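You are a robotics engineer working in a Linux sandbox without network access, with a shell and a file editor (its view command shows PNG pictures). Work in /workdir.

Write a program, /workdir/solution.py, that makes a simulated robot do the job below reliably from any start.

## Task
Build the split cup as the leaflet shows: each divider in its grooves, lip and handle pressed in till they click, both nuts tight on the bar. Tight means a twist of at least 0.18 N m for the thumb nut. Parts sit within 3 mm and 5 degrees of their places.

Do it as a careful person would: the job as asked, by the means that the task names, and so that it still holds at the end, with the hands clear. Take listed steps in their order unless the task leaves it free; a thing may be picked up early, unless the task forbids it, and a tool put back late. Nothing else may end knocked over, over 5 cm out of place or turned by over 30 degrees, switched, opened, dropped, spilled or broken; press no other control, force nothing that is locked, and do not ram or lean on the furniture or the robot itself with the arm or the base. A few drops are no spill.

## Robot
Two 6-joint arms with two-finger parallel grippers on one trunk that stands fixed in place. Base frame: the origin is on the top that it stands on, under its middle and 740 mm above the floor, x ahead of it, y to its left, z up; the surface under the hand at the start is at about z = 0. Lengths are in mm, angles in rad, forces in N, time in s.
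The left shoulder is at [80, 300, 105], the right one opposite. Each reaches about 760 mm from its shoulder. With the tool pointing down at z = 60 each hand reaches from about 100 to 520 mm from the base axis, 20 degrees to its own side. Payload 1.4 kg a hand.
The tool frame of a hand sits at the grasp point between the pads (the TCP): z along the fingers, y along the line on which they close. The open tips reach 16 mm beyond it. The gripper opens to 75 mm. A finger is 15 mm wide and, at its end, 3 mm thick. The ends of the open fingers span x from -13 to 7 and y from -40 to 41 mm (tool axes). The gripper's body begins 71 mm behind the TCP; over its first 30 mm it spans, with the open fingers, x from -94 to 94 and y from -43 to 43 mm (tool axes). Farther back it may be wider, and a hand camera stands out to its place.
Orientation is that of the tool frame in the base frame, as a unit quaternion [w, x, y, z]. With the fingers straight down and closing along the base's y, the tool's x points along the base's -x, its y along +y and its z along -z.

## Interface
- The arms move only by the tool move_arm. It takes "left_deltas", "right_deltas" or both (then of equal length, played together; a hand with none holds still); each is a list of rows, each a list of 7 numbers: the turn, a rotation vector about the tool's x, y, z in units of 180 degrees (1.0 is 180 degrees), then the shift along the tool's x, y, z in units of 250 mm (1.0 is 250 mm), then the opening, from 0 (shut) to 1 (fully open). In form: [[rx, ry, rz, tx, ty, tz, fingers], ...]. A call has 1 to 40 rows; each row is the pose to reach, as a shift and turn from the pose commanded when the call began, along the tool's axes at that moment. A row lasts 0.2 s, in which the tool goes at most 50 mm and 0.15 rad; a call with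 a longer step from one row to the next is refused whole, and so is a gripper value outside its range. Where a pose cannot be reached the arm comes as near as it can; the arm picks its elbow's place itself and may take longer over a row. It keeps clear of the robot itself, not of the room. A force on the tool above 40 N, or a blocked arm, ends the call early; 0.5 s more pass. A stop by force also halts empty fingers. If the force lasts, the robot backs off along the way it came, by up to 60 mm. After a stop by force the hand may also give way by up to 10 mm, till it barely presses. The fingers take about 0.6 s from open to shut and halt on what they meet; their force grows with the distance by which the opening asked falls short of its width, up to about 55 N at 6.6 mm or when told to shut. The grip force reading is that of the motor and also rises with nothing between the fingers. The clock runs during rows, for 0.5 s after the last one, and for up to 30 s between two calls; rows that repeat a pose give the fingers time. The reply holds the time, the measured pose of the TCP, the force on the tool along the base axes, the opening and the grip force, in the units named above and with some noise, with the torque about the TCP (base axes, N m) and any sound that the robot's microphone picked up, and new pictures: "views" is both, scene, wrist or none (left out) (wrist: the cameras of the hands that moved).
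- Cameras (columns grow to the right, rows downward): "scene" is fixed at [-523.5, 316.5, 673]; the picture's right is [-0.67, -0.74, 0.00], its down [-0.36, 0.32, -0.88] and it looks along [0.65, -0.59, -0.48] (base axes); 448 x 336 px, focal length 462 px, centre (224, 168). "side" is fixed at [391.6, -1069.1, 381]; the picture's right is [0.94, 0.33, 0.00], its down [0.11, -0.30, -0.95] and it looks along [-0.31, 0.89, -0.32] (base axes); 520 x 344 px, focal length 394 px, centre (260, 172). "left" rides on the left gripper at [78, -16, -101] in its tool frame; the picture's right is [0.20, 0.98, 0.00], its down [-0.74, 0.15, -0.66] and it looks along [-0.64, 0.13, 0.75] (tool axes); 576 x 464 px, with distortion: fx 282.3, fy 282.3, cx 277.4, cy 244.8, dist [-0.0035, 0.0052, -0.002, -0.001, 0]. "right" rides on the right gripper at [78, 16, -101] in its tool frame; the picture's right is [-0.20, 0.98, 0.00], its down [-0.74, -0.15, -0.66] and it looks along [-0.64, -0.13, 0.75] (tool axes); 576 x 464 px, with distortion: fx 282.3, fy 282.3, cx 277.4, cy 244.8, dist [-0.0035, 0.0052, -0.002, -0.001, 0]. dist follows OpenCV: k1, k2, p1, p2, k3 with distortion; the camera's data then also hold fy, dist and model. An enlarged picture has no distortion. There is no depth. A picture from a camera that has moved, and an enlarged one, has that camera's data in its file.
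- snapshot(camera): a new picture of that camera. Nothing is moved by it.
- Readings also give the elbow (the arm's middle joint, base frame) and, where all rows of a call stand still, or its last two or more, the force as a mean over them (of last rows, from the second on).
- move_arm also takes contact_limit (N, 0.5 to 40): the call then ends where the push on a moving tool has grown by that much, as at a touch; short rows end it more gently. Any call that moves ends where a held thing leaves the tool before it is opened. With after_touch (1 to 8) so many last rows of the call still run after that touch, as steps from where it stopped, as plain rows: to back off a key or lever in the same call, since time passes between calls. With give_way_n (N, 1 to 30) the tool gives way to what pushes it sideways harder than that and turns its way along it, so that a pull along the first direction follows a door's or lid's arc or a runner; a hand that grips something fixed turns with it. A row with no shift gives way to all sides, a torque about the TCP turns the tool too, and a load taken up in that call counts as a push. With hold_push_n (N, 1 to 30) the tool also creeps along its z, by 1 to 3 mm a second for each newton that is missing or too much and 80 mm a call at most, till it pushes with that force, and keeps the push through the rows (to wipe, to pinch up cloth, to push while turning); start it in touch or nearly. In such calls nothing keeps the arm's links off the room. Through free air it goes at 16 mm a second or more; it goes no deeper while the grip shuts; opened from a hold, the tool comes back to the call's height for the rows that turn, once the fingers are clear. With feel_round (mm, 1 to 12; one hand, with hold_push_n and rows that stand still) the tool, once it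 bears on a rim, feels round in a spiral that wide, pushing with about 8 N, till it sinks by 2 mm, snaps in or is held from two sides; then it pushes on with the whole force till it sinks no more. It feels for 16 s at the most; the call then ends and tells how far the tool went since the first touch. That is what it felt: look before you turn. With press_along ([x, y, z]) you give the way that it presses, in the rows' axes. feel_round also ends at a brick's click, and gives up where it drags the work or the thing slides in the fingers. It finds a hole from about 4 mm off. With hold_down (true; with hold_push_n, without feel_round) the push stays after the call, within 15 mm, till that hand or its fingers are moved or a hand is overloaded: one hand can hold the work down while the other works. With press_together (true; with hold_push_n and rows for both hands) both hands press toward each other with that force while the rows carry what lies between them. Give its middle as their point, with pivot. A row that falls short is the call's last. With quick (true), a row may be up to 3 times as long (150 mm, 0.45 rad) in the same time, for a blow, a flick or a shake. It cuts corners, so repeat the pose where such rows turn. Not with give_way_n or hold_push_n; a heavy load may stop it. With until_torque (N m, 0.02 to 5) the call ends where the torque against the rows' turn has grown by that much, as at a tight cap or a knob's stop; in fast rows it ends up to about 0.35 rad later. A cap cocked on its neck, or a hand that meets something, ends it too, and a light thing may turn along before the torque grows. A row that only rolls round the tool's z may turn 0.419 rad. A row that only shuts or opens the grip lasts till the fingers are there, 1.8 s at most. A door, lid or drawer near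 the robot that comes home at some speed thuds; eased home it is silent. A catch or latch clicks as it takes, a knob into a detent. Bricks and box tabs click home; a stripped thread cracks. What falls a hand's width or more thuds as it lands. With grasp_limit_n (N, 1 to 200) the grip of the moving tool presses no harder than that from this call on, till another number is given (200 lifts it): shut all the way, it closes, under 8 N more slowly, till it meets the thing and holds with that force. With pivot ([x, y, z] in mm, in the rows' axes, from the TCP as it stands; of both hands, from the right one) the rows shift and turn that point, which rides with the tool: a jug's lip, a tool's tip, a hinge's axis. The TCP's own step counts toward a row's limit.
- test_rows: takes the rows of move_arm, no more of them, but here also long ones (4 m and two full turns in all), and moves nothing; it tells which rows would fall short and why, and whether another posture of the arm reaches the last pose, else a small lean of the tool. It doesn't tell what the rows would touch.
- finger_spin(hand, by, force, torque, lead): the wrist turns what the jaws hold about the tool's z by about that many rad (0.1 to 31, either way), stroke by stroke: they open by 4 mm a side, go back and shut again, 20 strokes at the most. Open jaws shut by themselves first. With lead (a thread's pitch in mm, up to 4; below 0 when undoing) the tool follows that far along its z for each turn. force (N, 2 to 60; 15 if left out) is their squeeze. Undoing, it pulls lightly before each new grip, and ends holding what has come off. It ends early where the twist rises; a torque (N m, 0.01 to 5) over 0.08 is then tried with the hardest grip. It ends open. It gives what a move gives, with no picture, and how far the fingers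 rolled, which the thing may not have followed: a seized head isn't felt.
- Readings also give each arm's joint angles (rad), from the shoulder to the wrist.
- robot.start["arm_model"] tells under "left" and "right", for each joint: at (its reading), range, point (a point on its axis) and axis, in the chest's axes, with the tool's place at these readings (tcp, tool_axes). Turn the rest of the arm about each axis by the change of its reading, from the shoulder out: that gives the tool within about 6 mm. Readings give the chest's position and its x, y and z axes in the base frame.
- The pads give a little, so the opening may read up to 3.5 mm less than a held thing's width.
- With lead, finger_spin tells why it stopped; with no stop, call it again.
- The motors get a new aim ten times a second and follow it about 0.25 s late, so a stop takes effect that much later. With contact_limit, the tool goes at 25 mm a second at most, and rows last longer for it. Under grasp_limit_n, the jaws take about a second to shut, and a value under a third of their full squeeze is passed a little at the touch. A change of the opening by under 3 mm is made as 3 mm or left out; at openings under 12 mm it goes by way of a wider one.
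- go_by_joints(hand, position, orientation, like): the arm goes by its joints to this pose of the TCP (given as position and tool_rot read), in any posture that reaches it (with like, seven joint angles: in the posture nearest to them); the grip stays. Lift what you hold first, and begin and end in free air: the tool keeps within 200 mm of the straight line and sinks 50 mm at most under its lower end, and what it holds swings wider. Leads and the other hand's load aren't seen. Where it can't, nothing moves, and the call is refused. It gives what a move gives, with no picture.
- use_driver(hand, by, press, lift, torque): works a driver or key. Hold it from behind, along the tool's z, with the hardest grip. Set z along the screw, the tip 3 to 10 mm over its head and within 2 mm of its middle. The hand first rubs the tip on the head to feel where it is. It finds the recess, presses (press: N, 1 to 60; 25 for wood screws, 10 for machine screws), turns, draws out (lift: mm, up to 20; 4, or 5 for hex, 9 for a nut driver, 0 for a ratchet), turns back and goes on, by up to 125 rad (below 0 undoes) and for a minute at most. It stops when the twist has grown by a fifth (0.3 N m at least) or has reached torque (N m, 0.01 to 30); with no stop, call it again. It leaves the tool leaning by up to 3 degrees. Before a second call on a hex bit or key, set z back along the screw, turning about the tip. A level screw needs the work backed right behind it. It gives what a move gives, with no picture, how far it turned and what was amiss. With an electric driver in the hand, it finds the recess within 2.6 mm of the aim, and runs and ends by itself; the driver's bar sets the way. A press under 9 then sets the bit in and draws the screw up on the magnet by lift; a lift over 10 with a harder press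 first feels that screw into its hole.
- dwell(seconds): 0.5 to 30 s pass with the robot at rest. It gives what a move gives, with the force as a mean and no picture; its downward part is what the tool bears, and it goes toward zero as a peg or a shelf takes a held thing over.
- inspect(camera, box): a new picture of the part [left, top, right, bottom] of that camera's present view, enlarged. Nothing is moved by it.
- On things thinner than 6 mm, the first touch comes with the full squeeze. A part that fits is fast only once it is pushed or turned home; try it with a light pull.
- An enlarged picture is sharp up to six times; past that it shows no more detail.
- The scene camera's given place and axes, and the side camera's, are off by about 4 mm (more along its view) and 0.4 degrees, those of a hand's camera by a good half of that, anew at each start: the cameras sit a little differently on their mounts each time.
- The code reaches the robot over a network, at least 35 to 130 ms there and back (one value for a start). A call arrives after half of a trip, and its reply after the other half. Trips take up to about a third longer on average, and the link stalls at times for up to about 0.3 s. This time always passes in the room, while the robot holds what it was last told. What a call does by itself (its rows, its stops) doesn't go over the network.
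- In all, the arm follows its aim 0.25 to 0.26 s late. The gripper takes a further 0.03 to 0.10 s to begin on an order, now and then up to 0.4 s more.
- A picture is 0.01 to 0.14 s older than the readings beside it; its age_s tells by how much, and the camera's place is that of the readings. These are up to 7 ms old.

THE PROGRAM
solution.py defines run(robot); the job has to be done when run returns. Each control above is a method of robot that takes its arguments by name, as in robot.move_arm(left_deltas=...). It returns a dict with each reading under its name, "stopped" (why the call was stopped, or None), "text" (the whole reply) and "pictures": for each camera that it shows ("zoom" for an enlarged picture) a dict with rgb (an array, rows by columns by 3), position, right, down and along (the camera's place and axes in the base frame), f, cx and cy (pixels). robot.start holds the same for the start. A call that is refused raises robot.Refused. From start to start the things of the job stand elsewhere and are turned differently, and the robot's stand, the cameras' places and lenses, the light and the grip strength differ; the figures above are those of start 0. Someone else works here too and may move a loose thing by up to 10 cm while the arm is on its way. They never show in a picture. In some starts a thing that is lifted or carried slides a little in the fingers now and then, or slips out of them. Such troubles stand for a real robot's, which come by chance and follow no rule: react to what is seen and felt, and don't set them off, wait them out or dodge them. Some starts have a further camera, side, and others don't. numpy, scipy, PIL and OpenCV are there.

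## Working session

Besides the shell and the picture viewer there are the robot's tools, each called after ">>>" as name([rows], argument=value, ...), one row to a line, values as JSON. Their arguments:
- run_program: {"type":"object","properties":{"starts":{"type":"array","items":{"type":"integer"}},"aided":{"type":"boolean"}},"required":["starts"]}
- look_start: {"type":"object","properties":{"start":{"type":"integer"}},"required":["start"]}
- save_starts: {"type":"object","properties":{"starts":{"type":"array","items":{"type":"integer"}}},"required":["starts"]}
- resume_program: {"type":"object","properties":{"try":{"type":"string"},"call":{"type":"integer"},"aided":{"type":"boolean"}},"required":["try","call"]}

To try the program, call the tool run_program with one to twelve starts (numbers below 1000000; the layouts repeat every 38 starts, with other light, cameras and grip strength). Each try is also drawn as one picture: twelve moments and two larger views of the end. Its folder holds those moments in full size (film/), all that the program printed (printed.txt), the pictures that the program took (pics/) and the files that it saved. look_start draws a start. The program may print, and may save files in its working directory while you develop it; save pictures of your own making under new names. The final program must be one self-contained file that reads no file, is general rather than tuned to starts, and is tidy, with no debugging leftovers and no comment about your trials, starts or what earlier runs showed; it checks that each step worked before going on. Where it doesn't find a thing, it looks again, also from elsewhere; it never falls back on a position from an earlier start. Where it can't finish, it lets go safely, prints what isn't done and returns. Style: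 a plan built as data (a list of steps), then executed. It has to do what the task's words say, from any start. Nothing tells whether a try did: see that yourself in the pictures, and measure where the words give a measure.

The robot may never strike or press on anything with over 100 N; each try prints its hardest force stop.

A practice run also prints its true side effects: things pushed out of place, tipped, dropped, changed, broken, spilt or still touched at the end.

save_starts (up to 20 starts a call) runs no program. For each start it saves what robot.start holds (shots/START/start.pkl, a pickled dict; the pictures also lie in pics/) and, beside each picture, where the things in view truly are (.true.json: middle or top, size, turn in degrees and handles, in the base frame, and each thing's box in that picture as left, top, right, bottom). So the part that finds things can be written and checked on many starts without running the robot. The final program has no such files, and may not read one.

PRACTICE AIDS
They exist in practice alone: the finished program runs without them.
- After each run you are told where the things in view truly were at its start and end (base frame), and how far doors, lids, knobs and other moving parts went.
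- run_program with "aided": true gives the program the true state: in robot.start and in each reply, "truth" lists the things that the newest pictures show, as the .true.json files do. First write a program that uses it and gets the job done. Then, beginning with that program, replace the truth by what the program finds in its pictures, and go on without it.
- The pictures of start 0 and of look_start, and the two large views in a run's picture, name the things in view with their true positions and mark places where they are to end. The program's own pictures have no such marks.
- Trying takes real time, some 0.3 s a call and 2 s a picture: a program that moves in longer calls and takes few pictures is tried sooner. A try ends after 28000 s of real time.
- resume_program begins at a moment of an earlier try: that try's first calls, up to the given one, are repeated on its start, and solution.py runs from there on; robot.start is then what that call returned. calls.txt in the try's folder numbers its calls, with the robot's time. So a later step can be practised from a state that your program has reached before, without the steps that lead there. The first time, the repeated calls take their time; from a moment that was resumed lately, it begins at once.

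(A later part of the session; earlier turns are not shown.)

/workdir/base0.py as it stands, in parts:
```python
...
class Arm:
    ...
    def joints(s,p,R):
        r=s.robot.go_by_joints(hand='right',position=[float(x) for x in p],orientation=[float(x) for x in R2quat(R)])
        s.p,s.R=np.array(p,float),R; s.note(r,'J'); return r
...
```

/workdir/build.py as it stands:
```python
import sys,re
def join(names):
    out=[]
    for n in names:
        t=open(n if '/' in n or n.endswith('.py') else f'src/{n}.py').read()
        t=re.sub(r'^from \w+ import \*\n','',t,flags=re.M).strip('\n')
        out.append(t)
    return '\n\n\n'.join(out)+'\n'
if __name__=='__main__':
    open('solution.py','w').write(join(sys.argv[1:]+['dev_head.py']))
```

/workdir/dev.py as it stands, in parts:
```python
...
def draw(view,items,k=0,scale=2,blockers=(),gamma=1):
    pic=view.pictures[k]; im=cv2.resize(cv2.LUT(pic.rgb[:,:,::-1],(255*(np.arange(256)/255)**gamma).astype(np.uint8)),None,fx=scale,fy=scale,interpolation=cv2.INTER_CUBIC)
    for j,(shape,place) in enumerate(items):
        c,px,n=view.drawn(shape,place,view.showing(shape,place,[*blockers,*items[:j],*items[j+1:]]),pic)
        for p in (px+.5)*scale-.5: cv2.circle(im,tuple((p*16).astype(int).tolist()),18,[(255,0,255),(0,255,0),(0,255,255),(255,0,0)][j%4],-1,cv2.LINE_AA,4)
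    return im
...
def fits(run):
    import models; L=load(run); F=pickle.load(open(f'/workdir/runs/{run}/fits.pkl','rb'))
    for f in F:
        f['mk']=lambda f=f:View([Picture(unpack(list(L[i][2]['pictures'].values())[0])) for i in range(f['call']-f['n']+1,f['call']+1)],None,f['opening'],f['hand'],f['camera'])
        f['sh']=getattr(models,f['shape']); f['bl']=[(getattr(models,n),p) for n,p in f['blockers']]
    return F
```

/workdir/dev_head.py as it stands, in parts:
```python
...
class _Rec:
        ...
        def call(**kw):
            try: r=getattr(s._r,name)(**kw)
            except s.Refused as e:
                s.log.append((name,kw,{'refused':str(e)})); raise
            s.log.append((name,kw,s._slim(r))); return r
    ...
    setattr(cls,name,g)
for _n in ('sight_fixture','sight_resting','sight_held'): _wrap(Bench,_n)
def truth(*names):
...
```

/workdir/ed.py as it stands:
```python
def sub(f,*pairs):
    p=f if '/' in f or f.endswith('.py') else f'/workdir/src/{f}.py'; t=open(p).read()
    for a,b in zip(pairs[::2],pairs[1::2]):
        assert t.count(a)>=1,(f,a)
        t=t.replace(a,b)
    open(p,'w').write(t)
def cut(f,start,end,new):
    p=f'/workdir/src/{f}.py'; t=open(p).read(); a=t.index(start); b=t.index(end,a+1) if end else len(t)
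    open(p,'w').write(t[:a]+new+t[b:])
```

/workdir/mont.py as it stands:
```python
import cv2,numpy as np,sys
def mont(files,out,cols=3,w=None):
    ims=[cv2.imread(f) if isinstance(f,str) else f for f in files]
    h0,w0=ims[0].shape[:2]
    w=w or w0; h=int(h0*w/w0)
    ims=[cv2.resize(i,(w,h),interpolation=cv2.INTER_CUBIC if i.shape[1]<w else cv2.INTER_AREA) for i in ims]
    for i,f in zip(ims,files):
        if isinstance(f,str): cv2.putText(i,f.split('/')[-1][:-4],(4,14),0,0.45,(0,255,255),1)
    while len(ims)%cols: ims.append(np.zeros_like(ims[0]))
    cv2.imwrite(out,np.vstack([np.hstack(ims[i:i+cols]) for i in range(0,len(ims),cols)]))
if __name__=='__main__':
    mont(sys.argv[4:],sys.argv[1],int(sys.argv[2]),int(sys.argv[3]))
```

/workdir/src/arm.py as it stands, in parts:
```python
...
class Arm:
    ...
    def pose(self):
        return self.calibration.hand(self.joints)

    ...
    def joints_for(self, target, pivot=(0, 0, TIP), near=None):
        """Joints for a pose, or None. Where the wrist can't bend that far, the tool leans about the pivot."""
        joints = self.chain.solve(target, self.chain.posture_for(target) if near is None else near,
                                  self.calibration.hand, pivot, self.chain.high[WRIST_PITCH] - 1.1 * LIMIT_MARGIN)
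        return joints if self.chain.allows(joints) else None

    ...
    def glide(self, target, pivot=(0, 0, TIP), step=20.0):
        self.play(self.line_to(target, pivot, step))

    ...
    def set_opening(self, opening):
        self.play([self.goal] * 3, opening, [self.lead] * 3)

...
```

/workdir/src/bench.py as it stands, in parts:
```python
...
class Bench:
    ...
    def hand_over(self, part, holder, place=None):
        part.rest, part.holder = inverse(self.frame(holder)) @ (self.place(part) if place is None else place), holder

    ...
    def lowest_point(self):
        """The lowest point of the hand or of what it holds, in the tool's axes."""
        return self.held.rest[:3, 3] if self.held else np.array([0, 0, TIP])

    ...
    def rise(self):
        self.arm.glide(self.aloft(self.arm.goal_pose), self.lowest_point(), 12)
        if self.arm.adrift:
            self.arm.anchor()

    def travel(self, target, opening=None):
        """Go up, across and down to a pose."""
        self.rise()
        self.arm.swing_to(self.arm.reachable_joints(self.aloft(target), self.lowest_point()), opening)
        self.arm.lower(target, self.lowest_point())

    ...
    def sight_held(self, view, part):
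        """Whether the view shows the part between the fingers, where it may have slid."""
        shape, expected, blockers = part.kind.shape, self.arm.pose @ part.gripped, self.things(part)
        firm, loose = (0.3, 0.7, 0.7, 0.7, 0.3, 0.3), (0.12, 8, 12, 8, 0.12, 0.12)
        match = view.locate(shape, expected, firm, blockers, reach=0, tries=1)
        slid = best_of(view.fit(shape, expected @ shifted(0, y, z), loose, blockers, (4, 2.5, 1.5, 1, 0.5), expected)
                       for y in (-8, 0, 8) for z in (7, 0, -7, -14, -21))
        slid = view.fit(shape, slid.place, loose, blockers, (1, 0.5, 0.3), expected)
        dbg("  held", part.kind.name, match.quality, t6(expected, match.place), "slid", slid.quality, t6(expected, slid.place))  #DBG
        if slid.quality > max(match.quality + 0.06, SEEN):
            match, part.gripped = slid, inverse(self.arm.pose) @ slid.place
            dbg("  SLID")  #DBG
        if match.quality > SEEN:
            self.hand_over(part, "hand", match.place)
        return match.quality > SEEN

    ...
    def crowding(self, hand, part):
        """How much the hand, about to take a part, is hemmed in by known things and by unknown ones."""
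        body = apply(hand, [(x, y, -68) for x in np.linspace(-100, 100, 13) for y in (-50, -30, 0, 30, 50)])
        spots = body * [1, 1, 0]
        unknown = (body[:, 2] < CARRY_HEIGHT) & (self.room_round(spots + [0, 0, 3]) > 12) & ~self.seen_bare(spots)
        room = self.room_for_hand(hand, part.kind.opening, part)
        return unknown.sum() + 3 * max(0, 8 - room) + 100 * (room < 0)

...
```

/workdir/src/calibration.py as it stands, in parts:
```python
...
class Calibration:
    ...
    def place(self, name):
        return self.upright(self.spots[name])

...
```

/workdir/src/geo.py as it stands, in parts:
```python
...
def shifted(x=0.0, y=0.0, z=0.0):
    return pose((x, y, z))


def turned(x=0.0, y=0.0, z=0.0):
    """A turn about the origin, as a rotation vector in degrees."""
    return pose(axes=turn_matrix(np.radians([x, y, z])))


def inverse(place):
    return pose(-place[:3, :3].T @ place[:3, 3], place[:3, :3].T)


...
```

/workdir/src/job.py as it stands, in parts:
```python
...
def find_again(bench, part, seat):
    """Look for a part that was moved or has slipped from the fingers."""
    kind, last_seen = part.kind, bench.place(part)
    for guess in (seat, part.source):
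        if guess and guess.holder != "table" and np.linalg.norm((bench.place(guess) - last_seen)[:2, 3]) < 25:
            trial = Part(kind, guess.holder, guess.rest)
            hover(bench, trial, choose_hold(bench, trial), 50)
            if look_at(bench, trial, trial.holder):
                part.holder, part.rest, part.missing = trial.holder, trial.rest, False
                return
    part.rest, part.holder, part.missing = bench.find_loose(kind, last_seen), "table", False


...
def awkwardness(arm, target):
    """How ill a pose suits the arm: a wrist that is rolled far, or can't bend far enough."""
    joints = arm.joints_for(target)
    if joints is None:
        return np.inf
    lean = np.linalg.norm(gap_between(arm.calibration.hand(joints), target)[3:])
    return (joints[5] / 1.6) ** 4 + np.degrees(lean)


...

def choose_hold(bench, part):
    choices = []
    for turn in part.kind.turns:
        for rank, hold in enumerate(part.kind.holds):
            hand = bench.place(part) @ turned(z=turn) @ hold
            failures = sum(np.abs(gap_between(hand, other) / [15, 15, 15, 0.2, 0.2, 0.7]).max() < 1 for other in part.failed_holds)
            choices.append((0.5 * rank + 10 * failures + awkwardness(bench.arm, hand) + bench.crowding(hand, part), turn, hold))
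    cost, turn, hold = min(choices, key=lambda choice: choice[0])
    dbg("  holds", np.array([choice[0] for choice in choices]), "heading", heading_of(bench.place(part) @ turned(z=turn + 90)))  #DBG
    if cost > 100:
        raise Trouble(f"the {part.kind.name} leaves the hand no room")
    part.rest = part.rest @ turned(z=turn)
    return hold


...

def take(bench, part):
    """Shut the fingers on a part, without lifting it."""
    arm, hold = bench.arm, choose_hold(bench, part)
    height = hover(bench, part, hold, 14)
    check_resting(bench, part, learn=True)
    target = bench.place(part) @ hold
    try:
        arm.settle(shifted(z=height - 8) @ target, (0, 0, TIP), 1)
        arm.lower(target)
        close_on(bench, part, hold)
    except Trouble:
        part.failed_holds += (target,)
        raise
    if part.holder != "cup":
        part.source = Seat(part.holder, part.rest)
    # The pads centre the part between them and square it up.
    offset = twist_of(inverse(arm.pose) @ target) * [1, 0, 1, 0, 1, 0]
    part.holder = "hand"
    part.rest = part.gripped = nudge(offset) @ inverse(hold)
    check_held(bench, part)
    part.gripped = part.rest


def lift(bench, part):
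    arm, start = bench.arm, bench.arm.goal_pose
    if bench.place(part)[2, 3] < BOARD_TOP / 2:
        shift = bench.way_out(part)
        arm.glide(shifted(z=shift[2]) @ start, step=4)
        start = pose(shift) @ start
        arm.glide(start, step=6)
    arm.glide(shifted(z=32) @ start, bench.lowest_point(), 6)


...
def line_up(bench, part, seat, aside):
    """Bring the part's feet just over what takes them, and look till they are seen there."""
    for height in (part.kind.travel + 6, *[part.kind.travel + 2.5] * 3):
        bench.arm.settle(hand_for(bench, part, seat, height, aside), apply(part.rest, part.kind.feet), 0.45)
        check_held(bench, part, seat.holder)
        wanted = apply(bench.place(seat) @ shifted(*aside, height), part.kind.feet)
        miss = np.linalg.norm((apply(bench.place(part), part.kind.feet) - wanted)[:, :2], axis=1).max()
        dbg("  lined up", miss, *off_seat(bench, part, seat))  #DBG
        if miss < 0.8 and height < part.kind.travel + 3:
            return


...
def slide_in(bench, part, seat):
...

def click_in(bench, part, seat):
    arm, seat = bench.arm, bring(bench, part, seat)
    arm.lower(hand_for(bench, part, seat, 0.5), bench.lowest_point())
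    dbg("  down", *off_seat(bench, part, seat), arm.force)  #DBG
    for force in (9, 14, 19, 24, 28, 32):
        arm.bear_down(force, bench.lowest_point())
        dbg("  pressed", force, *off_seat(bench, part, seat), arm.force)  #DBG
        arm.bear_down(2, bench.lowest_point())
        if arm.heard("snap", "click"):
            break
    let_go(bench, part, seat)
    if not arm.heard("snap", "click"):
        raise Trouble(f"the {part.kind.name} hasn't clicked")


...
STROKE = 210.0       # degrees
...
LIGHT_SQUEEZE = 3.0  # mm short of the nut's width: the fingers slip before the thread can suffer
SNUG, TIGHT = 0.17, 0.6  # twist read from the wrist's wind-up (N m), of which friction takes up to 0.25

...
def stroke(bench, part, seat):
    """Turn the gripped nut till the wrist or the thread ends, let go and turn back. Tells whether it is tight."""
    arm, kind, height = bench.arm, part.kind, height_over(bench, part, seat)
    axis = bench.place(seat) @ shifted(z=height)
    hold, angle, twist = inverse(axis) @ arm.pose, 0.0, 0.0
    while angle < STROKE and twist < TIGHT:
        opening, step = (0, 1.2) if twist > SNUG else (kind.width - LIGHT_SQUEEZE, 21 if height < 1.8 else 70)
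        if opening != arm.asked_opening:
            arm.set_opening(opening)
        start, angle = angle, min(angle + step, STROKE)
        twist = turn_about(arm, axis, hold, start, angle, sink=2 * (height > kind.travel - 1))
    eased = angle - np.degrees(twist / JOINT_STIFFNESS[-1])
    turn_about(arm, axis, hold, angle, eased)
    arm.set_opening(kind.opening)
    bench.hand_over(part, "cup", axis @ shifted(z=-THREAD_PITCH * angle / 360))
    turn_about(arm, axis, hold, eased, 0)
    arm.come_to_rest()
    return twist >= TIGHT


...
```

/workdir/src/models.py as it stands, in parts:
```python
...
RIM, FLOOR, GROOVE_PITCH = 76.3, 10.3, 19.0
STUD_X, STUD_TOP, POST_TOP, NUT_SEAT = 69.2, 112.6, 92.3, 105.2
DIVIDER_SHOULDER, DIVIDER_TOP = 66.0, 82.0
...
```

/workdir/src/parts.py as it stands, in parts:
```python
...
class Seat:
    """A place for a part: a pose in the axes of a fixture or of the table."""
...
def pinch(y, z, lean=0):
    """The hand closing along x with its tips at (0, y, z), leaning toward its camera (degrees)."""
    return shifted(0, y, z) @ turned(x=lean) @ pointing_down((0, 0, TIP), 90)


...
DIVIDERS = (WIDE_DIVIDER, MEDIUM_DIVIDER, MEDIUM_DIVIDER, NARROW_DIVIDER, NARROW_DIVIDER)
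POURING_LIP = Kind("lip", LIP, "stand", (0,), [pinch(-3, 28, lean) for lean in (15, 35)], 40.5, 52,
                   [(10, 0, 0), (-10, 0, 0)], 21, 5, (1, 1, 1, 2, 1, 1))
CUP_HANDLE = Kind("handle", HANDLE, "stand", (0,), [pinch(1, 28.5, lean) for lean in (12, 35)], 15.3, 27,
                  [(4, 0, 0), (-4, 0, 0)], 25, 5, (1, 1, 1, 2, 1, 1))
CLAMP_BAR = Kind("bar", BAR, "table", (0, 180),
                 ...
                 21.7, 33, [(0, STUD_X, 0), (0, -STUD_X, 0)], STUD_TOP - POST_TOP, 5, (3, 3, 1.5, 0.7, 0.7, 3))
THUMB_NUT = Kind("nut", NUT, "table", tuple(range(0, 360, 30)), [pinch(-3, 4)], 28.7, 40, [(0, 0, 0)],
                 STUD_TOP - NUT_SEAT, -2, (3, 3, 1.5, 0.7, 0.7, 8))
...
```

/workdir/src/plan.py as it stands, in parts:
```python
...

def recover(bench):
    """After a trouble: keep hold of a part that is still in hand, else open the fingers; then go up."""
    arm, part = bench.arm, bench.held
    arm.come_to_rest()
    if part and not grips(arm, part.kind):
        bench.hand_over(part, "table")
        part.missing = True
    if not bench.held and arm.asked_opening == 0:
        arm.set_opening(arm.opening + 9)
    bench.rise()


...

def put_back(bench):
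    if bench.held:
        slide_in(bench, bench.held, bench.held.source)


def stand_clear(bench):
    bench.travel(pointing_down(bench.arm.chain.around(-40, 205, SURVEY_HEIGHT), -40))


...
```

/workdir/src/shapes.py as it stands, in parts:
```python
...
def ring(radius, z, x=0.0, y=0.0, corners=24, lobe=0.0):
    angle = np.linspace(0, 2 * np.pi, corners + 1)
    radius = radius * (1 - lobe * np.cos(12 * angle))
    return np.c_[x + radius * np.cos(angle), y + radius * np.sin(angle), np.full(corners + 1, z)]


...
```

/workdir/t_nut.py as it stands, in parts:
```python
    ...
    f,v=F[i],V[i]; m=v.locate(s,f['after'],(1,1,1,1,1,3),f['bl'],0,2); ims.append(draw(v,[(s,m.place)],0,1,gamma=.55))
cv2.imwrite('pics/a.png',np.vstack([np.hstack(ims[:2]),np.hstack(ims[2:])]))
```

View /workdir/runs/022_start2/film.png

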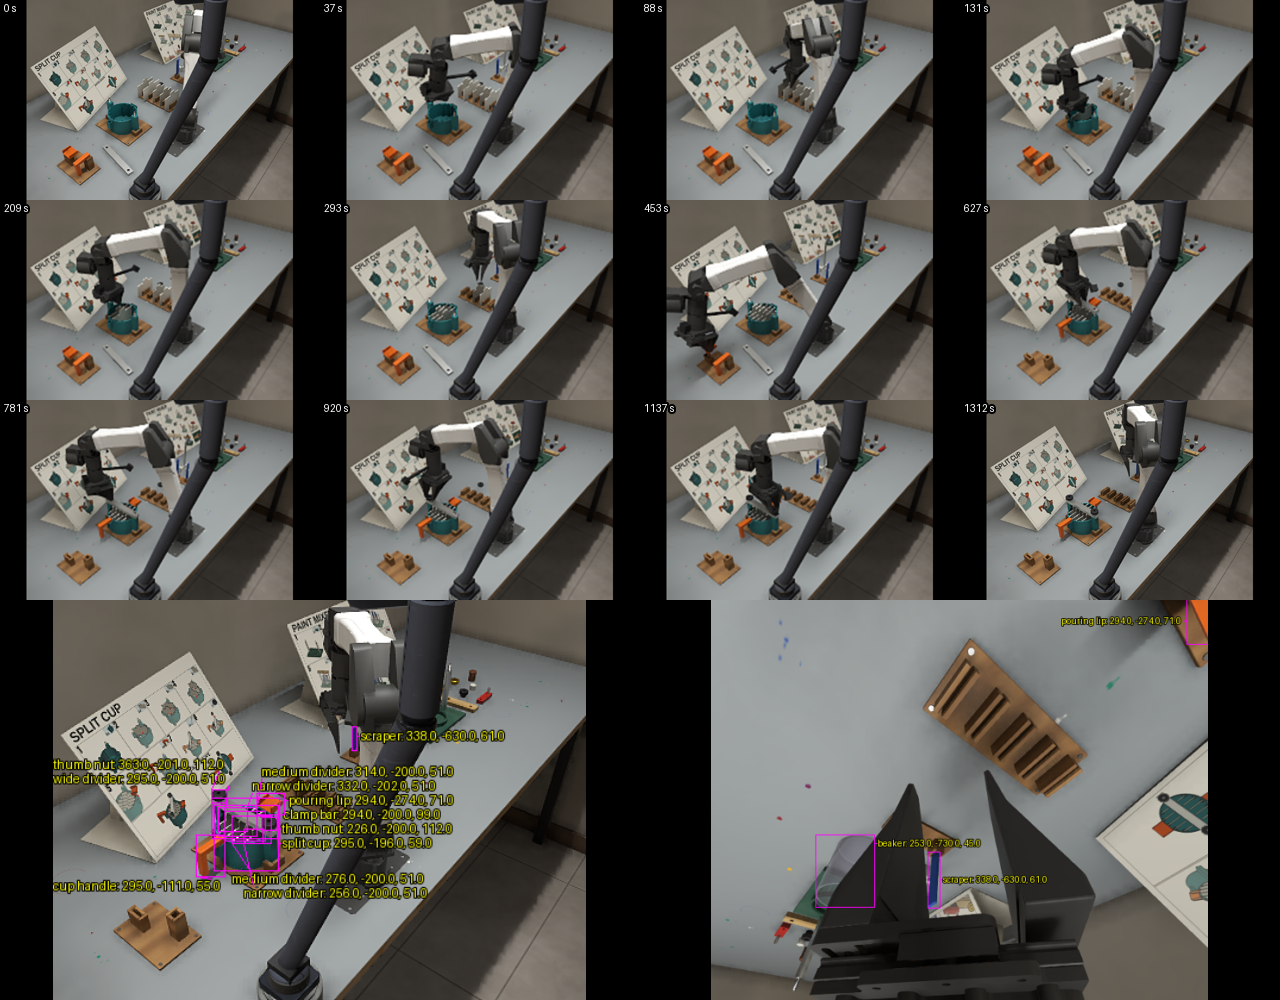

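```bash
cd /workdir && cat > ov.py <<'E'
# python ov.py run call[:fn] ...   overlays of recorded fits
from dev import *
ims=[]
for a in sys.argv[1:]:
    if '_start' in a: F=fits(a); continue
    c,*fn=a.split(':')
    f=[f for f in F if f['call']==int(c) and (not fn or fn[0] in f['fn'])][0]; v=f['mk']()
    k=len(v.pictures)-1 if f['fn']=='sight_fixture' else 0
    im=draw(v,[(f['sh'],f['after'])],k,1,f['bl'],.6); cv2.putText(im,a,(5,15),0,.5,(0,255,255)); ims.append(cv2.resize(im,(480,387),interpolation=cv2.INTER_AREA))
while len(ims)>3 and len(ims)%3: ims.append(ims[0]*0)
cv2.imwrite('pics/a.png',np.vstack([np.hstack(ims[i:i+3]) for i in range(0,len(ims),3)]))
E
python ov.py 022_start0 895 906 022_start1 618; grep -A40 -m1 "isn't seen between" runs/022_start0/debug.txt | grep held | head -3;  grep -A12 -m1 "STEP click in the lip" runs/022_start21/debug.txt | tail -6 | cut -c1-170
```

```text
[916]   held nut 0.56 [ 0.04 -0.02 -0.19  0.03  0.03 -0.04] slid 0.58 [ 0.03 -0.22 -0.64 -1.51  0.   -0.  ]
[926]   held nut 0.57 [ 0.05 -0.09 -0.15 -0.04  0.03 -0.03] slid 0.59 [ 0.04 -0.56 -0.26 -1.76  0.01 -0.  ]
[936]   held nut 0.53 [ 0.06 -0.01 -0.22  0.05  0.01 -0.03] slid 0.56 [ 0.06  1.1  -1.35  1.1   0.01 -0.01]
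[416]   held lip 0.91 [ 0.07  0.86  0.17  0.08 -0.07  0.19] slid 0.91 [ 0.06  0.93  0.15  0.12 -0.02  0.07]
[418] TROUBLE a place is out of the arm's reach
[420] ext picture
[420] STEP click in the lip 1
[423] TROUBLE a place is out of the arm's reach
[425] ext picture
```

View /workdir/pics/a.png

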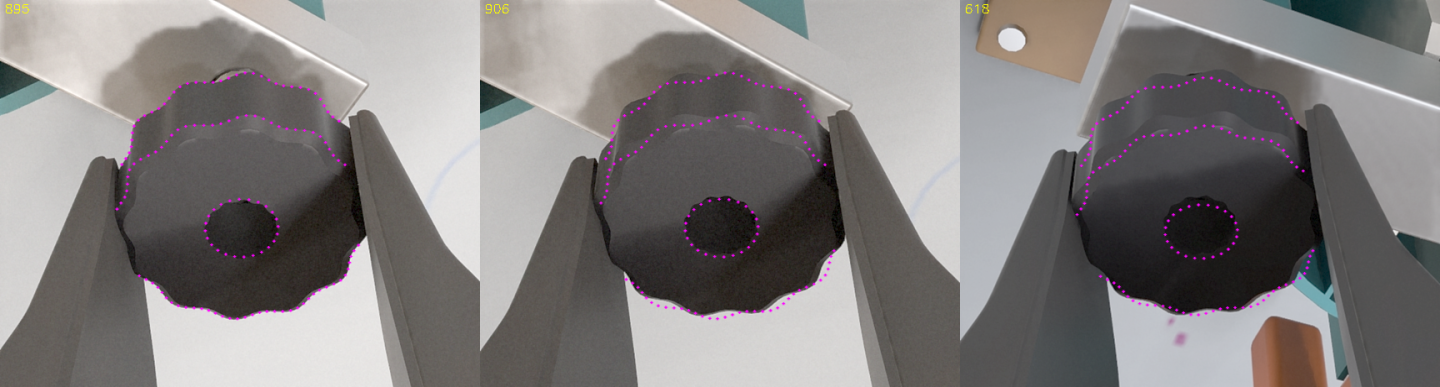

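```bash
cd /workdir && python - <<'E'
from ed import *
sub('shapes','(1 - lobe * np.cos','(1 + lobe * np.cos')
sub('models','69.2, 112.6, 92.3, 105.2','69.2, 112.9, 92.3, 105.2')
sub('parts','[pinch(-3, 4)], 28.7, 40','[pinch(-3, 4)], 28.1, 39',
'[pinch(-3, 28, lean) for lean in (15, 35)], 40.5, 52,\n                   [','[pinch(-3, 28, 15), *(turned(z=180) @ pinch(-1, 29, lean) for lean in (-15, -25, -35))],\n                   40.5, 52, [',
'[pinch(1, 28.5, lean) for lean in (12, 35)], 15.3, 27,\n                  [','[pinch(1, 28.5, lean) for lean in (12, 22, 30, 38)] +\n                  [turned(z=180) @ pinch(-5, 30, lean) for lean in (-25, -35)], 15.3, 27, [')
sub('bench','firm, loose = (0.3, 0.7, 0.7, 0.7, 0.3, 0.3), (0.12, 8, 12, 8, 0.12, 0.12)',
 'firm, loose = (0.3, 0.7, 0.7, 0.7, 0.3, 0.3), (0.12, 8, 12, 8, 0.12, 8 if part.kind is THUMB_NUT else 0.12)')
sub('job','(part.kind.travel + 6, *[part.kind.travel + 2.5] * 3)','(part.kind.travel + 7, *[part.kind.travel + 3.5] * 3)','height < part.kind.travel + 3:','height < part.kind.travel + 4:',
'''    hold, angle, twist = inverse(axis) @ arm.pose, 0.0, 0.0
    while angle < STROKE and twist < TIGHT:
''','''    hold, angle, twist, strained, tight = inverse(axis) @ arm.pose, 0.0, 0.0, 0.0, False
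    while angle < STROKE and not tight:
''','''    eased = angle -''','''        strained += step * (twist > ENOUGH)
        tight = twist > TIGHT or strained > 20
    eased = angle -''','return twist >= TIGHT','return tight',
'SNUG, TIGHT = 0.17, 0.6  # twist read from the wrist\'s wind-up (N m), of which friction takes up to 0.25','# Twists as read from the wrist\'s wind-up (N m); up to 0.15 of that may be friction.\nSNUG, ENOUGH, TIGHT = 0.17, 0.36, 0.55',
'''        start = pose(shift) @ start
''','''        start = pose(shift) @ start
        part.source = Seat("table", shifted(*shift[:2]) @ part.source.rest)
''',
'def choose_hold(bench, part):\n    choices = []\n','''def choose_hold(bench, part, seat):
    """The hold that suits best both where the part lies and where it is to go."""
    choices = []
    at_seat = [min(awkwardness(bench.arm, bench.place(seat) @ turned(z=turn) @ hold) for turn in part.kind.turns)
               for hold in part.kind.holds]
''','''            choices.append((0.5 * rank + 10 * failures + awkwardness(bench.arm, hand) + bench.crowding(hand, part), turn, hold))''',
'''            cost = 0.5 * rank + 10 * failures + 0.3 * at_seat[rank] + awkwardness(bench.arm, hand) + bench.crowding(hand, part)
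            choices.append((cost, turn, hold))''',
'choose_hold(bench, trial)','choose_hold(bench, trial, seat)','def take(bench, part):','def take(bench, part, seat):','choose_hold(bench, part)\n','choose_hold(bench, part, seat)\n','take(bench, part)\n','take(bench, part, seat)\n',
'''    joints = arm.joints_for(target)
    if joints is None:
''','''    joints = arm.joints_for(target)
    if joints is None or abs(joints[5]) > arm.chain.high[5] - 0.06:
''',
'''def click_in(''','''def set_down(bench, part, place):
    """Lower the held part onto the table, by feel alone, and let it go."""
    arm = bench.arm
    bench.travel(shifted(z=20) @ place @ inverse(part.rest))
    for height in range(18, -3, -3):
        arm.glide(shifted(z=height) @ place @ inverse(part.rest), bench.lowest_point())
        if (arm.pose - arm.goal_pose)[2, 3] > 3:
            break
    arm.set_opening(part.kind.opening)
    bench.hand_over(part, "table", place)
    bench.rise()


def put_back(bench):
    part = bench.held
    if part and part.source.holder == "table":
        set_down(bench, part, part.source.rest)
    elif part:
        slide_in(bench, part, part.source)


def click_in(''')
cut('plan','def put_back','def stand_clear','')
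sub('plan','''                recover(bench)
''','''                recover(bench)
            if attempt in (2, 4):
                put_back(bench)
''')
E
python build.py $(cat LIB) && python -c "import solution"; cat > st.py <<'E'
# python st.py NNN : short account of each try of a run
import sys,glob,re
for d in sorted(glob.glob(f'/workdir/runs/{sys.argv[1]}_start*')):
    T=open(d+'/debug.txt').read().splitlines(); print('==',d.split('/')[-1])
    for i,l in enumerate(T):
        if 'STEP' in l: step=l.split('STEP')[1]
        if 'SLID' in l: print(T[i-1][:150])
        if 'TROUBLE' in l: print('   <',T[i-1][:130]); print(l[:90],'|',step)
        if '>>' in l and 'heard' in l and 'snap' not in l: print(l[:100])
    q={}
    for l in T:
        m=re.match(r'\[\d+\] +(held|resting|fixture) (?:\w+ )?([a-z]+) ([\d.]+)',l)
        if m: q.setdefault(m[1][0]+'.'+m[2][:4],[]).append(float(m[3]))
    print('   minq',' '.join(f'{k}={min(v)}' for k,v in q.items() if min(v)<.75),'| entered',sum('entered' in l for l in T),'| snap at',[T[i+1].split()[2] for i,l in enumerate(T) if 'snap' in l],'| nuts',[(T[i-1].split()[2],re.findall(r'([-\d.]+) *\]',T[i-1])[1]) for i,l in enumerate(T) if 'STEP' in l and 'NUT' in T[i-1]],'twist',max([float(l.split()[3]) for l in T if ' turn ' in l] or [0]))
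E
```

```text
(no output)
```

>>> run_program(starts=[0,1,3,4,5,6,7,8], aided=true)

```text
start 0: the program ran to its end; ended at 1309 s after 1042 calls; force stops 0; side effects: none; picture: runs/023_start0/film.png
truly, at the start (base frame, mm): narrow divider middle [254.0, -425.0, 47.0], turned -90.0 degrees; medium divider middle [374.0, -425.0, 47.0], turned -90.0 degrees; wide divider middle [336.0, -425.0, 47.0], turned -90.0 degrees; medium divider middle [216.0, -425.0, 47.0], turned -90.0 degrees; narrow divider middle [294.0, -425.0, 47.0], turned -90.0 degrees; clamp bar middle [220.0, -52.0, 6.0], turned -98.0 degrees; thumb nut middle [132.0, -516.0, 8.0], turned -109.0 degrees; thumb nut middle [386.0, -560.0, 8.0], turned -121.0 degrees; cup handle middle [231.0, 50.0, 42.0], turned -90.0 degrees; pouring lip middle [301.0, 48.0, 39.0], turned -90.0 degrees; scraper middle [278.0, -630.0, 61.0], turned -90.0 degrees; scraper middle [338.0, -630.0, 61.0], turned -90.0 degrees; beaker middle [253.0, -730.0, 45.0], turned -90.0 degrees; flat stick middle [235.0, 505.0, 109.0], turned 180.0 degrees; drip glass middle [218.0, 505.0, 50.0], turned -90.0 degrees; paddle middle [363.0, -730.0, 83.0], turned -90.0 degrees
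truly, at the end (base frame, mm): narrow divider middle [256.0, -200.0, 51.0], turned 90.0 degrees; medium divider middle [314.0, -200.0, 51.0], turned 90.0 degrees; wide divider middle [295.0, -200.0, 51.0], turned 90.0 degrees; medium divider middle [275.0, -200.0, 51.0], turned 90.0 degrees; narrow divider middle [333.0, -200.0, 51.0], turned 90.0 degrees; clamp bar middle [294.0, -200.0, 99.0], turned 90.0 degrees; thumb nut middle [363.0, -200.0, 112.0], turned 62.0 degrees; thumb nut middle [225.0, -199.0, 112.0], turned 40.0 degrees; cup handle middle [295.0, -110.0, 55.0], turned -90.0 degrees; pouring lip middle [294.0, -274.0, 71.0], turned -90.0 degrees; scraper middle [278.0, -630.0, 61.0], turned -90.0 degrees; flat stick middle [235.0, 505.0, 109.0], turned 180.0 degrees; scraper middle [338.0, -630.0, 61.0], turned -90.0 degrees; split cup middle [294.0, -196.0, 59.0], turned -90.0 degrees; drip glass middle [218.0, 505.0, 50.0], turned -90.0 degrees; beaker middle [253.0, -730.0, 45.0], turned -90.0 degrees
The split cup is built.
cpu 51 calls 1043 pictures 179

start 1: the program ran to its end; ended at 1313 s after 1080 calls; force stops 0; side effects: none; picture: runs/023_start1/film.png
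truly, at the start (base frame, mm): narrow divider middle [254.0, -425.0, 47.0], turned -90.0 degrees; medium divider middle [374.0, -425.0, 47.0], turned -90.0 degrees; wide divider middle [336.0, -425.0, 47.0], turned -90.0 degrees; medium divider middle [216.0, -425.0, 47.0], turned -90.0 degrees; narrow divider middle [294.0, -425.0, 47.0], turned -90.0 degrees; clamp bar middle [273.0, -68.0, 6.0], turned -98.0 degrees; thumb nut middle [230.0, -545.0, 8.0], turned -63.0 degrees; thumb nut middle [159.0, -443.0, 8.0], turned -104.0 degrees; cup handle middle [231.0, 50.0, 42.0], turned -90.0 degrees; pouring lip middle [301.0, 48.0, 39.0], turned -90.0 degrees; scraper middle [278.0, -630.0, 61.0], turned -90.0 degrees; scraper middle [338.0, -630.0, 61.0], turned -90.0 degrees; beaker middle [253.0, -730.0, 45.0], turned -90.0 degrees; flat stick middle [235.0, 505.0, 109.0], turned 180.0 degrees; drip glass middle [218.0, 505.0, 50.0], turned -90.0 degrees; paddle middle [363.0, -730.0, 83.0], turned -90.0 degrees
truly, at the end (base frame, mm): narrow divider middle [333.0, -201.0, 51.0], turned 90.0 degrees; medium divider middle [275.0, -200.0, 51.0], turned 90.0 degrees; wide divider middle [294.0, -201.0, 51.0], turned 90.0 degrees; medium divider middle [314.0, -201.0, 51.0], turned 90.0 degrees; narrow divider middle [256.0, -200.0, 51.0], turned 90.0 degrees; clamp bar middle [294.0, -200.0, 99.0], turned -90.0 degrees; thumb nut middle [226.0, -199.0, 112.0], turned 41.0 degrees; thumb nut middle [364.0, -201.0, 112.0], turned 61.0 degrees; cup handle middle [295.0, -111.0, 55.0], turned -91.0 degrees; pouring lip middle [294.0, -274.0, 71.0], turned -90.0 degrees; scraper middle [278.0, -630.0, 61.0], turned -90.0 degrees; scraper middle [338.0, -630.0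, 61.0], turned -90.0 degrees; flat stick middle [235.0, 505.0, 109.0], turned 180.0 degrees; split cup middle [295.0, -196.0, 59.0], turned -90.0 degrees; drip glass middle [218.0, 505.0, 50.0], turned -90.0 degrees; spout cap middle [153.0, 435.0, 11.0], turned -90.0 degrees
The split cup is built.
cpu 54 calls 1081 pictures 197

start 3: the program ran to its end; ended at 1322 s after 1092 calls; force stops 0; side effects: none; picture: runs/023_start3/film.png
truly, at the start (base frame, mm): narrow divider middle [254.0, -425.0, 47.0], turned -90.0 degrees; medium divider middle [374.0, -425.0, 47.0], turned -90.0 degrees; wide divider middle [336.0, -425.0, 47.0], turned -90.0 degrees; medium divider middle [216.0, -425.0, 47.0], turned -90.0 degrees; narrow divider middle [294.0, -425.0, 47.0], turned -90.0 degrees; clamp bar middle [235.0, -59.0, 6.0], turned -97.0 degrees; thumb nut middle [147.0, -431.0, 8.0], turned -104.0 degrees; thumb nut middle [375.0, -551.0, 8.0], turned -73.0 degrees; cup handle middle [231.0, 50.0, 42.0], turned -90.0 degrees; pouring lip middle [301.0, 48.0, 39.0], turned -90.0 degrees; scraper middle [278.0, -630.0, 61.0], turned -90.0 degrees; scraper middle [338.0, -630.0, 61.0], turned -90.0 degrees; beaker middle [253.0, -730.0, 45.0], turned -90.0 degrees; flat stick middle [235.0, 505.0, 109.0], turned 180.0 degrees; paddle middle [363.0, -730.0, 83.0], turned -90.0 degrees; drip glass middle [218.0, 505.0, 50.0], turned -90.0 degrees
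truly, at the end (base frame, mm): narrow divider middle [333.0, -200.0, 51.0], turned 90.0 degrees; medium divider middle [276.0, -200.0, 51.0], turned 90.0 degrees; wide divider middle [295.0, -200.0, 51.0], turned 90.0 degrees; medium divider middle [314.0, -200.0, 51.0], turned 90.0 degrees; narrow divider middle [257.0, -200.0, 51.0], turned 90.0 degrees; clamp bar middle [294.0, -200.0, 99.0], turned 90.0 degrees; thumb nut middle [363.0, -200.0, 112.0], turned 2.0 degrees; thumb nut middle [225.0, -199.0, 112.0], turned 74.0 degrees; cup handle middle [295.0, -110.0, 55.0], turned -91.0 degrees; pouring lip middle [294.0, -274.0, 71.0], turned -90.0 degrees; scraper middle [278.0, -630.0, 61.0], turned -90.0 degrees; scraper middle [338.0, -630.0, 61.0], turned -90.0 degrees; flat stick middle [235.0, 505.0, 109.0], turned 180.0 degrees; drip glass middle [218.0, 505.0, 50.0], turned -90.0 degrees; split cup middle [294.0, -196.0, 59.0], turned -90.0 degrees; beaker middle [253.0, -730.0, 45.0], turned -90.0 degrees
The split cup is built.
cpu 54 calls 1093 pictures 193

start 4: the program ran to its end; ended at 1123 s after 853 calls; force stops 0; side effects: none; picture: runs/023_start4/film.png
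truly, at the start (base frame, mm): narrow divider middle [254.0, -425.0, 47.0], turned -90.0 degrees; medium divider middle [374.0, -425.0, 47.0], turned -90.0 degrees; wide divider middle [336.0, -425.0, 47.0], turned -90.0 degrees; medium divider middle [216.0, -425.0, 47.0], turned -90.0 degrees; narrow divider middle [294.0, -425.0, 47.0], turned -90.0 degrees; clamp bar middle [226.0, -36.0, 6.0], turned -107.0 degrees; thumb nut middle [165.0, -425.0, 8.0], turned -82.0 degrees; thumb nut middle [158.0, -521.0, 8.0], turned -109.0 degrees; cup handle middle [231.0, 50.0, 42.0], turned -90.0 degrees; pouring lip middle [301.0, 48.0, 39.0], turned -90.0 degrees; scraper middle [278.0, -630.0, 61.0], turned -90.0 degrees; beaker middle [253.0, -730.0, 45.0], turned -90.0 degrees; scraper middle [338.0, -630.0, 61.0], turned -90.0 degrees; paddle middle [363.0, -730.0, 83.0], turned -90.0 degrees; flat stick middle [235.0, 505.0, 109.0], turned 180.0 degrees; drip glass middle [218.0, 505.0, 50.0], turned -90.0 degrees
truly, at the end (base frame, mm): narrow divider middle [334.0, -199.0, 51.0], turned 90.0 degrees; medium divider middle [277.0, -199.0, 51.0], turned 90.0 degrees; wide divider middle [296.0, -199.0, 51.0], turned 90.0 degrees; medium divider middle [315.0, -200.0, 51.0], turned 90.0 degrees; narrow divider middle [258.0, -198.0, 51.0], turned 90.0 degrees; clamp bar middle [296.0, -199.0, 99.0], turned 90.0 degrees; thumb nut middle [185.0, -331.0, 8.0], turned -86.0 degrees; thumb nut middle [365.0, -201.0, 112.0], turned 62.0 degrees; cup handle middle [296.0, -110.0, 55.0], turned -91.0 degrees; pouring lip middle [295.0, -274.0, 71.0], turned -90.0 degrees; scraper middle [278.0, -630.0, 61.0], turned -90.0 degrees; scraper middle [338.0, -630.0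, 61.0], turned -90.0 degrees; flat stick middle [235.0, 505.0, 109.0], turned 180.0 degrees; split cup middle [296.0, -196.0, 59.0], turned -90.0 degrees; drip glass middle [218.0, 505.0, 50.0], turned -90.0 degrees; spout cap middle [153.0, 435.0, 11.0], turned -90.0 degrees
Trying to screw the second nut tight: the arm fell short of a place.
Trying to screw the second nut tight: the arm fell short of a place.
Trying to screw the second nut tight: the arm fell short of a place.
Trying to screw the second nut tight: the arm fell short of a place.
Trying to screw the second nut tight: the arm fell short of a place.
Trying to screw the second nut tight: the arm fell short of a place.
Not done: screw the second nut tight.
cpu 47 calls 854 pictures 167

start 5: the program ran to its end; ended at 1312 s after 989 calls; force stops 0; side effects: none; picture: runs/023_start5/film.png
truly, at the start (base frame, mm): narrow divider middle [254.0, -425.0, 47.0], turned -90.0 degrees; medium divider middle [374.0, -425.0, 47.0], turned -90.0 degrees; wide divider middle [336.0, -425.0, 47.0], turned -90.0 degrees; medium divider middle [216.0, -425.0, 47.0], turned -90.0 degrees; narrow divider middle [294.0, -425.0, 47.0], turned -90.0 degrees; clamp bar middle [353.0, -47.0, 6.0], turned -87.0 degrees; thumb nut middle [338.0, -548.0, 8.0], turned -55.0 degrees; thumb nut middle [220.0, -518.0, 8.0], turned -123.0 degrees; cup handle middle [231.0, 50.0, 42.0], turned -90.0 degrees; pouring lip middle [301.0, 48.0, 39.0], turned -90.0 degrees; scraper middle [278.0, -630.0, 61.0], turned -90.0 degrees; scraper middle [338.0, -630.0, 61.0], turned -90.0 degrees; beaker middle [253.0, -730.0, 45.0], turned -90.0 degrees; flat stick middle [235.0, 505.0, 109.0], turned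 180.0 degrees; paddle middle [363.0, -730.0, 83.0], turned -90.0 degrees; drip glass middle [218.0, 505.0, 50.0], turned -90.0 degrees
truly, at the end (base frame, mm): narrow divider middle [332.0, -200.0, 51.0], turned 90.0 degrees; medium divider middle [275.0, -200.0, 51.0], turned 90.0 degrees; wide divider middle [294.0, -199.0, 51.0], turned 90.0 degrees; medium divider middle [313.0, -200.0, 51.0], turned 90.0 degrees; narrow divider middle [256.0, -200.0, 51.0], turned 90.0 degrees; clamp bar middle [295.0, -200.0, 99.0], turned -90.0 degrees; thumb nut middle [225.0, -200.0, 112.0], turned 72.0 degrees; thumb nut middle [363.0, -200.0, 112.0], turned 61.0 degrees; cup handle middle [295.0, -111.0, 55.0], turned -90.0 degrees; pouring lip middle [294.0, -274.0, 71.0], turned -90.0 degrees; scraper middle [278.0, -630.0, 61.0], turned -90.0 degrees; scraper middle [338.0, -630.0, 61.0], turned -90.0 degrees; flat stick middle [235.0, 505.0, 109.0], turned 180.0 degrees; split cup middle [295.0, -196.0, 59.0], turned -90.0 degrees; drip glass middle [218.0, 505.0, 50.0], turned -90.0 degrees; beaker middle [253.0, -730.0, 45.0], turned -90.0 degrees
The split cup is built.
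cpu 52 calls 990 pictures 187

start 6: the program ran to its end; ended at 1284 s after 1047 calls; force stops 0; side effects: none; picture: runs/023_start6/film.png
truly, at the start (base frame, mm): narrow divider middle [254.0, -425.0, 47.0], turned -90.0 degrees; medium divider middle [374.0, -425.0, 47.0], turned -90.0 degrees; wide divider middle [336.0, -425.0, 47.0], turned -90.0 degrees; medium divider middle [216.0, -425.0, 47.0], turned -90.0 degrees; narrow divider middle [294.0, -425.0, 47.0], turned -90.0 degrees; clamp bar middle [275.0, -71.0, 6.0], turned -92.0 degrees; thumb nut middle [165.0, -425.0, 8.0], turned -87.0 degrees; thumb nut middle [144.0, -501.0, 8.0], turned -67.0 degrees; cup handle middle [231.0, 50.0, 42.0], turned -90.0 degrees; pouring lip middle [301.0, 48.0, 39.0], turned -90.0 degrees; scraper middle [278.0, -630.0, 61.0], turned -90.0 degrees; beaker middle [253.0, -730.0, 45.0], turned -90.0 degrees; scraper middle [338.0, -630.0, 61.0], turned -90.0 degrees; paddle middle [363.0, -730.0, 83.0], turned -90.0 degrees; mixer stand middle [278.0, -910.0, 77.0], turned -90.0 degrees; leaflet middle [447.0, 690.0, 133.0], turned -90.0 degrees
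truly, at the end (base frame, mm): narrow divider middle [333.0, -200.0, 51.0], turned 90.0 degrees; medium divider middle [275.0, -199.0, 51.0], turned 90.0 degrees; wide divider middle [295.0, -199.0, 51.0], turned 90.0 degrees; medium divider middle [314.0, -200.0, 51.0], turned 90.0 degrees; narrow divider middle [256.0, -199.0, 51.0], turned 90.0 degrees; clamp bar middle [295.0, -200.0, 99.0], turned -91.0 degrees; thumb nut middle [364.0, -200.0, 112.0], turned 34.0 degrees; thumb nut middle [226.0, -200.0, 112.0], turned 133.0 degrees; cup handle middle [295.0, -110.0, 55.0], turned -91.0 degrees; pouring lip middle [294.0, -274.0, 71.0], turned -90.0 degrees; scraper middle [278.0, -630.0, 61.0], turned -90.0 degrees; scraper middle [338.0, -630.0, 61.0], turned -90.0 degrees; split cup middle [295.0, -196.0, 59.0], turned -90.0 degrees; beaker middle [253.0, -730.0, 45.0], turned -90.0 degrees; paddle middle [363.0, -730.0, 83.0], turned -90.0 degrees; leaflet middle [447.0, 690.0, 133.0], turned -90.0 degrees
The split cup is built.
cpu 54 calls 1048 pictures 197

start 7: the program ran to its end; ended at 1362 s after 1067 calls; force stops 0; side effects: none; picture: runs/023_start7/film.png
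truly, at the start (base frame, mm): narrow divider middle [254.0, -425.0, 47.0], turned -90.0 degrees; medium divider middle [374.0, -425.0, 47.0], turned -90.0 degrees; wide divider middle [336.0, -425.0, 47.0], turned -90.0 degrees; medium divider middle [216.0, -425.0, 47.0], turned -90.0 degrees; narrow divider middle [294.0, -425.0, 47.0], turned -90.0 degrees; clamp bar middle [322.0, -67.0, 6.0], turned -78.0 degrees; thumb nut middle [127.0, -483.0, 8.0], turned -55.0 degrees; thumb nut middle [247.0, -521.0, 8.0], turned -101.0 degrees; cup handle middle [231.0, 50.0, 42.0], turned -90.0 degrees; pouring lip middle [301.0, 48.0, 39.0], turned -90.0 degrees; scraper middle [274.0, -630.0, 61.0], turned -90.0 degrees; beaker middle [253.0, -730.0, 45.0], turned -90.0 degrees; scraper middle [338.0, -630.0, 61.0], turned -90.0 degrees; paddle middle [363.0, -730.0, 83.0], turned -90.0 degrees; flat stick middle [235.0, 505.0, 109.0], turned 180.0 degrees; drip glass middle [218.0, 505.0, 50.0], turned -90.0 degrees
truly, at the end (base frame, mm): narrow divider middle [333.0, -200.0, 51.0], turned 90.0 degrees; medium divider middle [275.0, -200.0, 51.0], turned 90.0 degrees; wide divider middle [294.0, -200.0, 51.0], turned 90.0 degrees; medium divider middle [313.0, -201.0, 51.0], turned 90.0 degrees; narrow divider middle [256.0, -199.0, 51.0], turned 90.0 degrees; clamp bar middle [295.0, -200.0, 99.0], turned -91.0 degrees; thumb nut middle [225.0, -199.0, 112.0], turned 133.0 degrees; thumb nut middle [363.0, -201.0, 112.0], turned 53.0 degrees; cup handle middle [295.0, -110.0, 55.0], turned -91.0 degrees; pouring lip middle [294.0, -274.0, 71.0], turned -91.0 degrees; scraper middle [338.0, -630.0, 61.0], turned -90.0 degrees; flat stick middle [235.0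, 505.0, 109.0], turned 180.0 degrees; split cup middle [294.0, -196.0, 59.0], turned -90.0 degrees; drip glass middle [218.0, 505.0, 50.0], turned -90.0 degrees; spout cap middle [153.0, 435.0, 11.0], turned -90.0 degrees; beaker middle [253.0, -730.0, 45.0], turned -90.0 degrees
The split cup is built.
cpu 53 calls 1068 pictures 193

start 8: the program ran to its end; ended at 1261 s after 994 calls; force stops 0; side effects: none; picture: runs/023_start8/film.png
truly, at the start (base frame, mm): narrow divider middle [254.0, -425.0, 47.0], turned -90.0 degrees; medium divider middle [374.0, -425.0, 47.0], turned -90.0 degrees; wide divider middle [336.0, -425.0, 47.0], turned -90.0 degrees; medium divider middle [216.0, -425.0, 47.0], turned -90.0 degrees; narrow divider middle [294.0, -425.0, 47.0], turned -90.0 degrees; clamp bar middle [318.0, -79.0, 6.0], turned -90.0 degrees; thumb nut middle [172.0, -569.0, 8.0], turned -95.0 degrees; thumb nut middle [305.0, -540.0, 8.0], turned -114.0 degrees; cup handle middle [231.0, 50.0, 42.0], turned -90.0 degrees; pouring lip middle [301.0, 48.0, 39.0], turned -90.0 degrees; scraper middle [278.0, -630.0, 61.0], turned -90.0 degrees; beaker middle [253.0, -730.0, 45.0], turned -90.0 degrees; scraper middle [338.0, -630.0, 61.0], turned -90.0 degrees; paddle middle [363.0, -730.0, 83.0], turned -90.0 degrees; flat stick middle [235.0, 505.0, 109.0], turned 180.0 degrees; drip glass middle [218.0, 505.0, 50.0], turned -90.0 degrees
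truly, at the end (base frame, mm): narrow divider middle [332.0, -200.0, 51.0], turned 90.0 degrees; medium divider middle [275.0, -200.0, 51.0], turned 90.0 degrees; wide divider middle [294.0, -200.0, 51.0], turned 90.0 degrees; medium divider middle [313.0, -200.0, 51.0], turned 90.0 degrees; narrow divider middle [257.0, -199.0, 51.0], turned 90.0 degrees; clamp bar middle [295.0, -200.0, 99.0], turned -91.0 degrees; thumb nut middle [363.0, -201.0, 112.0], turned 92.0 degrees; thumb nut middle [225.0, -200.0, 112.0], turned 14.0 degrees; cup handle middle [295.0, -111.0, 55.0], turned -90.0 degrees; pouring lip middle [294.0, -274.0, 71.0], turned -90.0 degrees; scraper middle [338.0, -630.0, 61.0], turned -90.0 degrees; flat stick middle [235.0, 505.0, 109.0], turned 180.0 degrees; split cup middle [294.0, -197.0, 59.0], turned -90.0 degrees; drip glass middle [218.0, 505.0, 50.0], turned -90.0 degrees; spout cap middle [153.0, 435.0, 11.0], turned -90.0 degrees; beaker middle [253.0, -730.0, 45.0], turned -90.0 degrees
The split cup is built.
cpu 51 calls 995 pictures 183
```

```bash
cd /workdir && python st.py 023; du -sh runs; df -h /workdir | tail -1
```

```text
== 023_start0
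[839]   held nut 0.82 [-0.12  1.14  0.26 -0.78  0.03  0.02] slid 0.93 [-0.06  3.03 -1.77 -0.01 -0.01  0.07]
   minq h.bar=0.74 | entered 10 | snap at ['14', '19'] | nuts [('10', '0.48'), ('10', '0.76')] twist 0.56
== 023_start1
   minq  | entered 10 | snap at ['19', '14'] | nuts [('10', '0.14'), ('10', '1.')] twist 0.59
== 023_start3
   minq f.cup=0.71 | entered 10 | snap at ['19', '14'] | nuts [('10', '0.08'), ('10', '0.59')] twist 0.6
== 023_start4
   < [770]   >> {'right hand out of reach, approached as far as the arm can': "row 2 (row 2: the arm would meet the robot's body; short
[770] TROUBLE the arm fell short of a place |  screw the second nut tight 0
   < [785]   >> {'right hand out of reach, approached as far as the arm can': "row 3 (row 3: the arm would meet the robot's body; short
[785] TROUBLE the arm fell short of a place |  screw the second nut tight 1
   < [800]   >> {'right hand out of reach, approached as far as the arm can': "row 3 (row 3: the arm would meet the robot's body; short
[800] TROUBLE the arm fell short of a place |  screw the second nut tight 2
   < [815]   >> {'right hand out of reach, approached as far as the arm can': "row 3 (row 3: the arm would meet the robot's body; short
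[815] TROUBLE the arm fell short of a place |  screw the second nut tight 3
   < [830]   >> {'right hand out of reach, approached as far as the arm can': "row 3 (row 3: the arm would meet the robot's body; short
[830] TROUBLE the arm fell short of a place |  screw the second nut tight 4
   < [845]   >> {'right hand out of reach, approached as far as the arm can': "row 3 (row 3: the arm would meet the robot's body; short
[845] TROUBLE the arm fell short of a place |  screw the second nut tight 5
   minq  | entered 9 | snap at ['14', '19'] | nuts [('10', '1.19')] twist 0.51
== 023_start5
   minq f.rack=0.73 f.cup=0.74 | entered 10 | snap at ['19', '19'] | nuts [('10', '0.05'), ('10', '0.86')] twist 0.56
== 023_start6
[881]   held nut 0.64 [-0.23 -1.66 -0.82 -0.82  0.   -0.02] slid 0.9 [ 0.03 -1.1  -3.41 -3.92 -0.01 -0.03]
   minq h.nut=0.64 | entered 13 | snap at ['19', '19'] | nuts [('10', '0.16'), ('10', '0.69')] twist 0.59
== 023_start7
   minq  | entered 10 | snap at ['19', '19'] | nuts [('10', '0.52'), ('10', '1.14')] twist 0.58
== 023_start8
[827]   held nut 0.43 [ 0.18  0.77  0.68 -0.03  0.01 -0.02] slid 0.87 [ 0.04  0.54 -6.64  1.74 -0.   -0.05]
   minq h.nut=0.43 | entered 10 | snap at ['19', '19'] | nuts [('10', '0.68'), ('10', '0.94')] twist 0.56
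2.4G	runs
/dev/vda        252G  4.0G   78G   5% /
```

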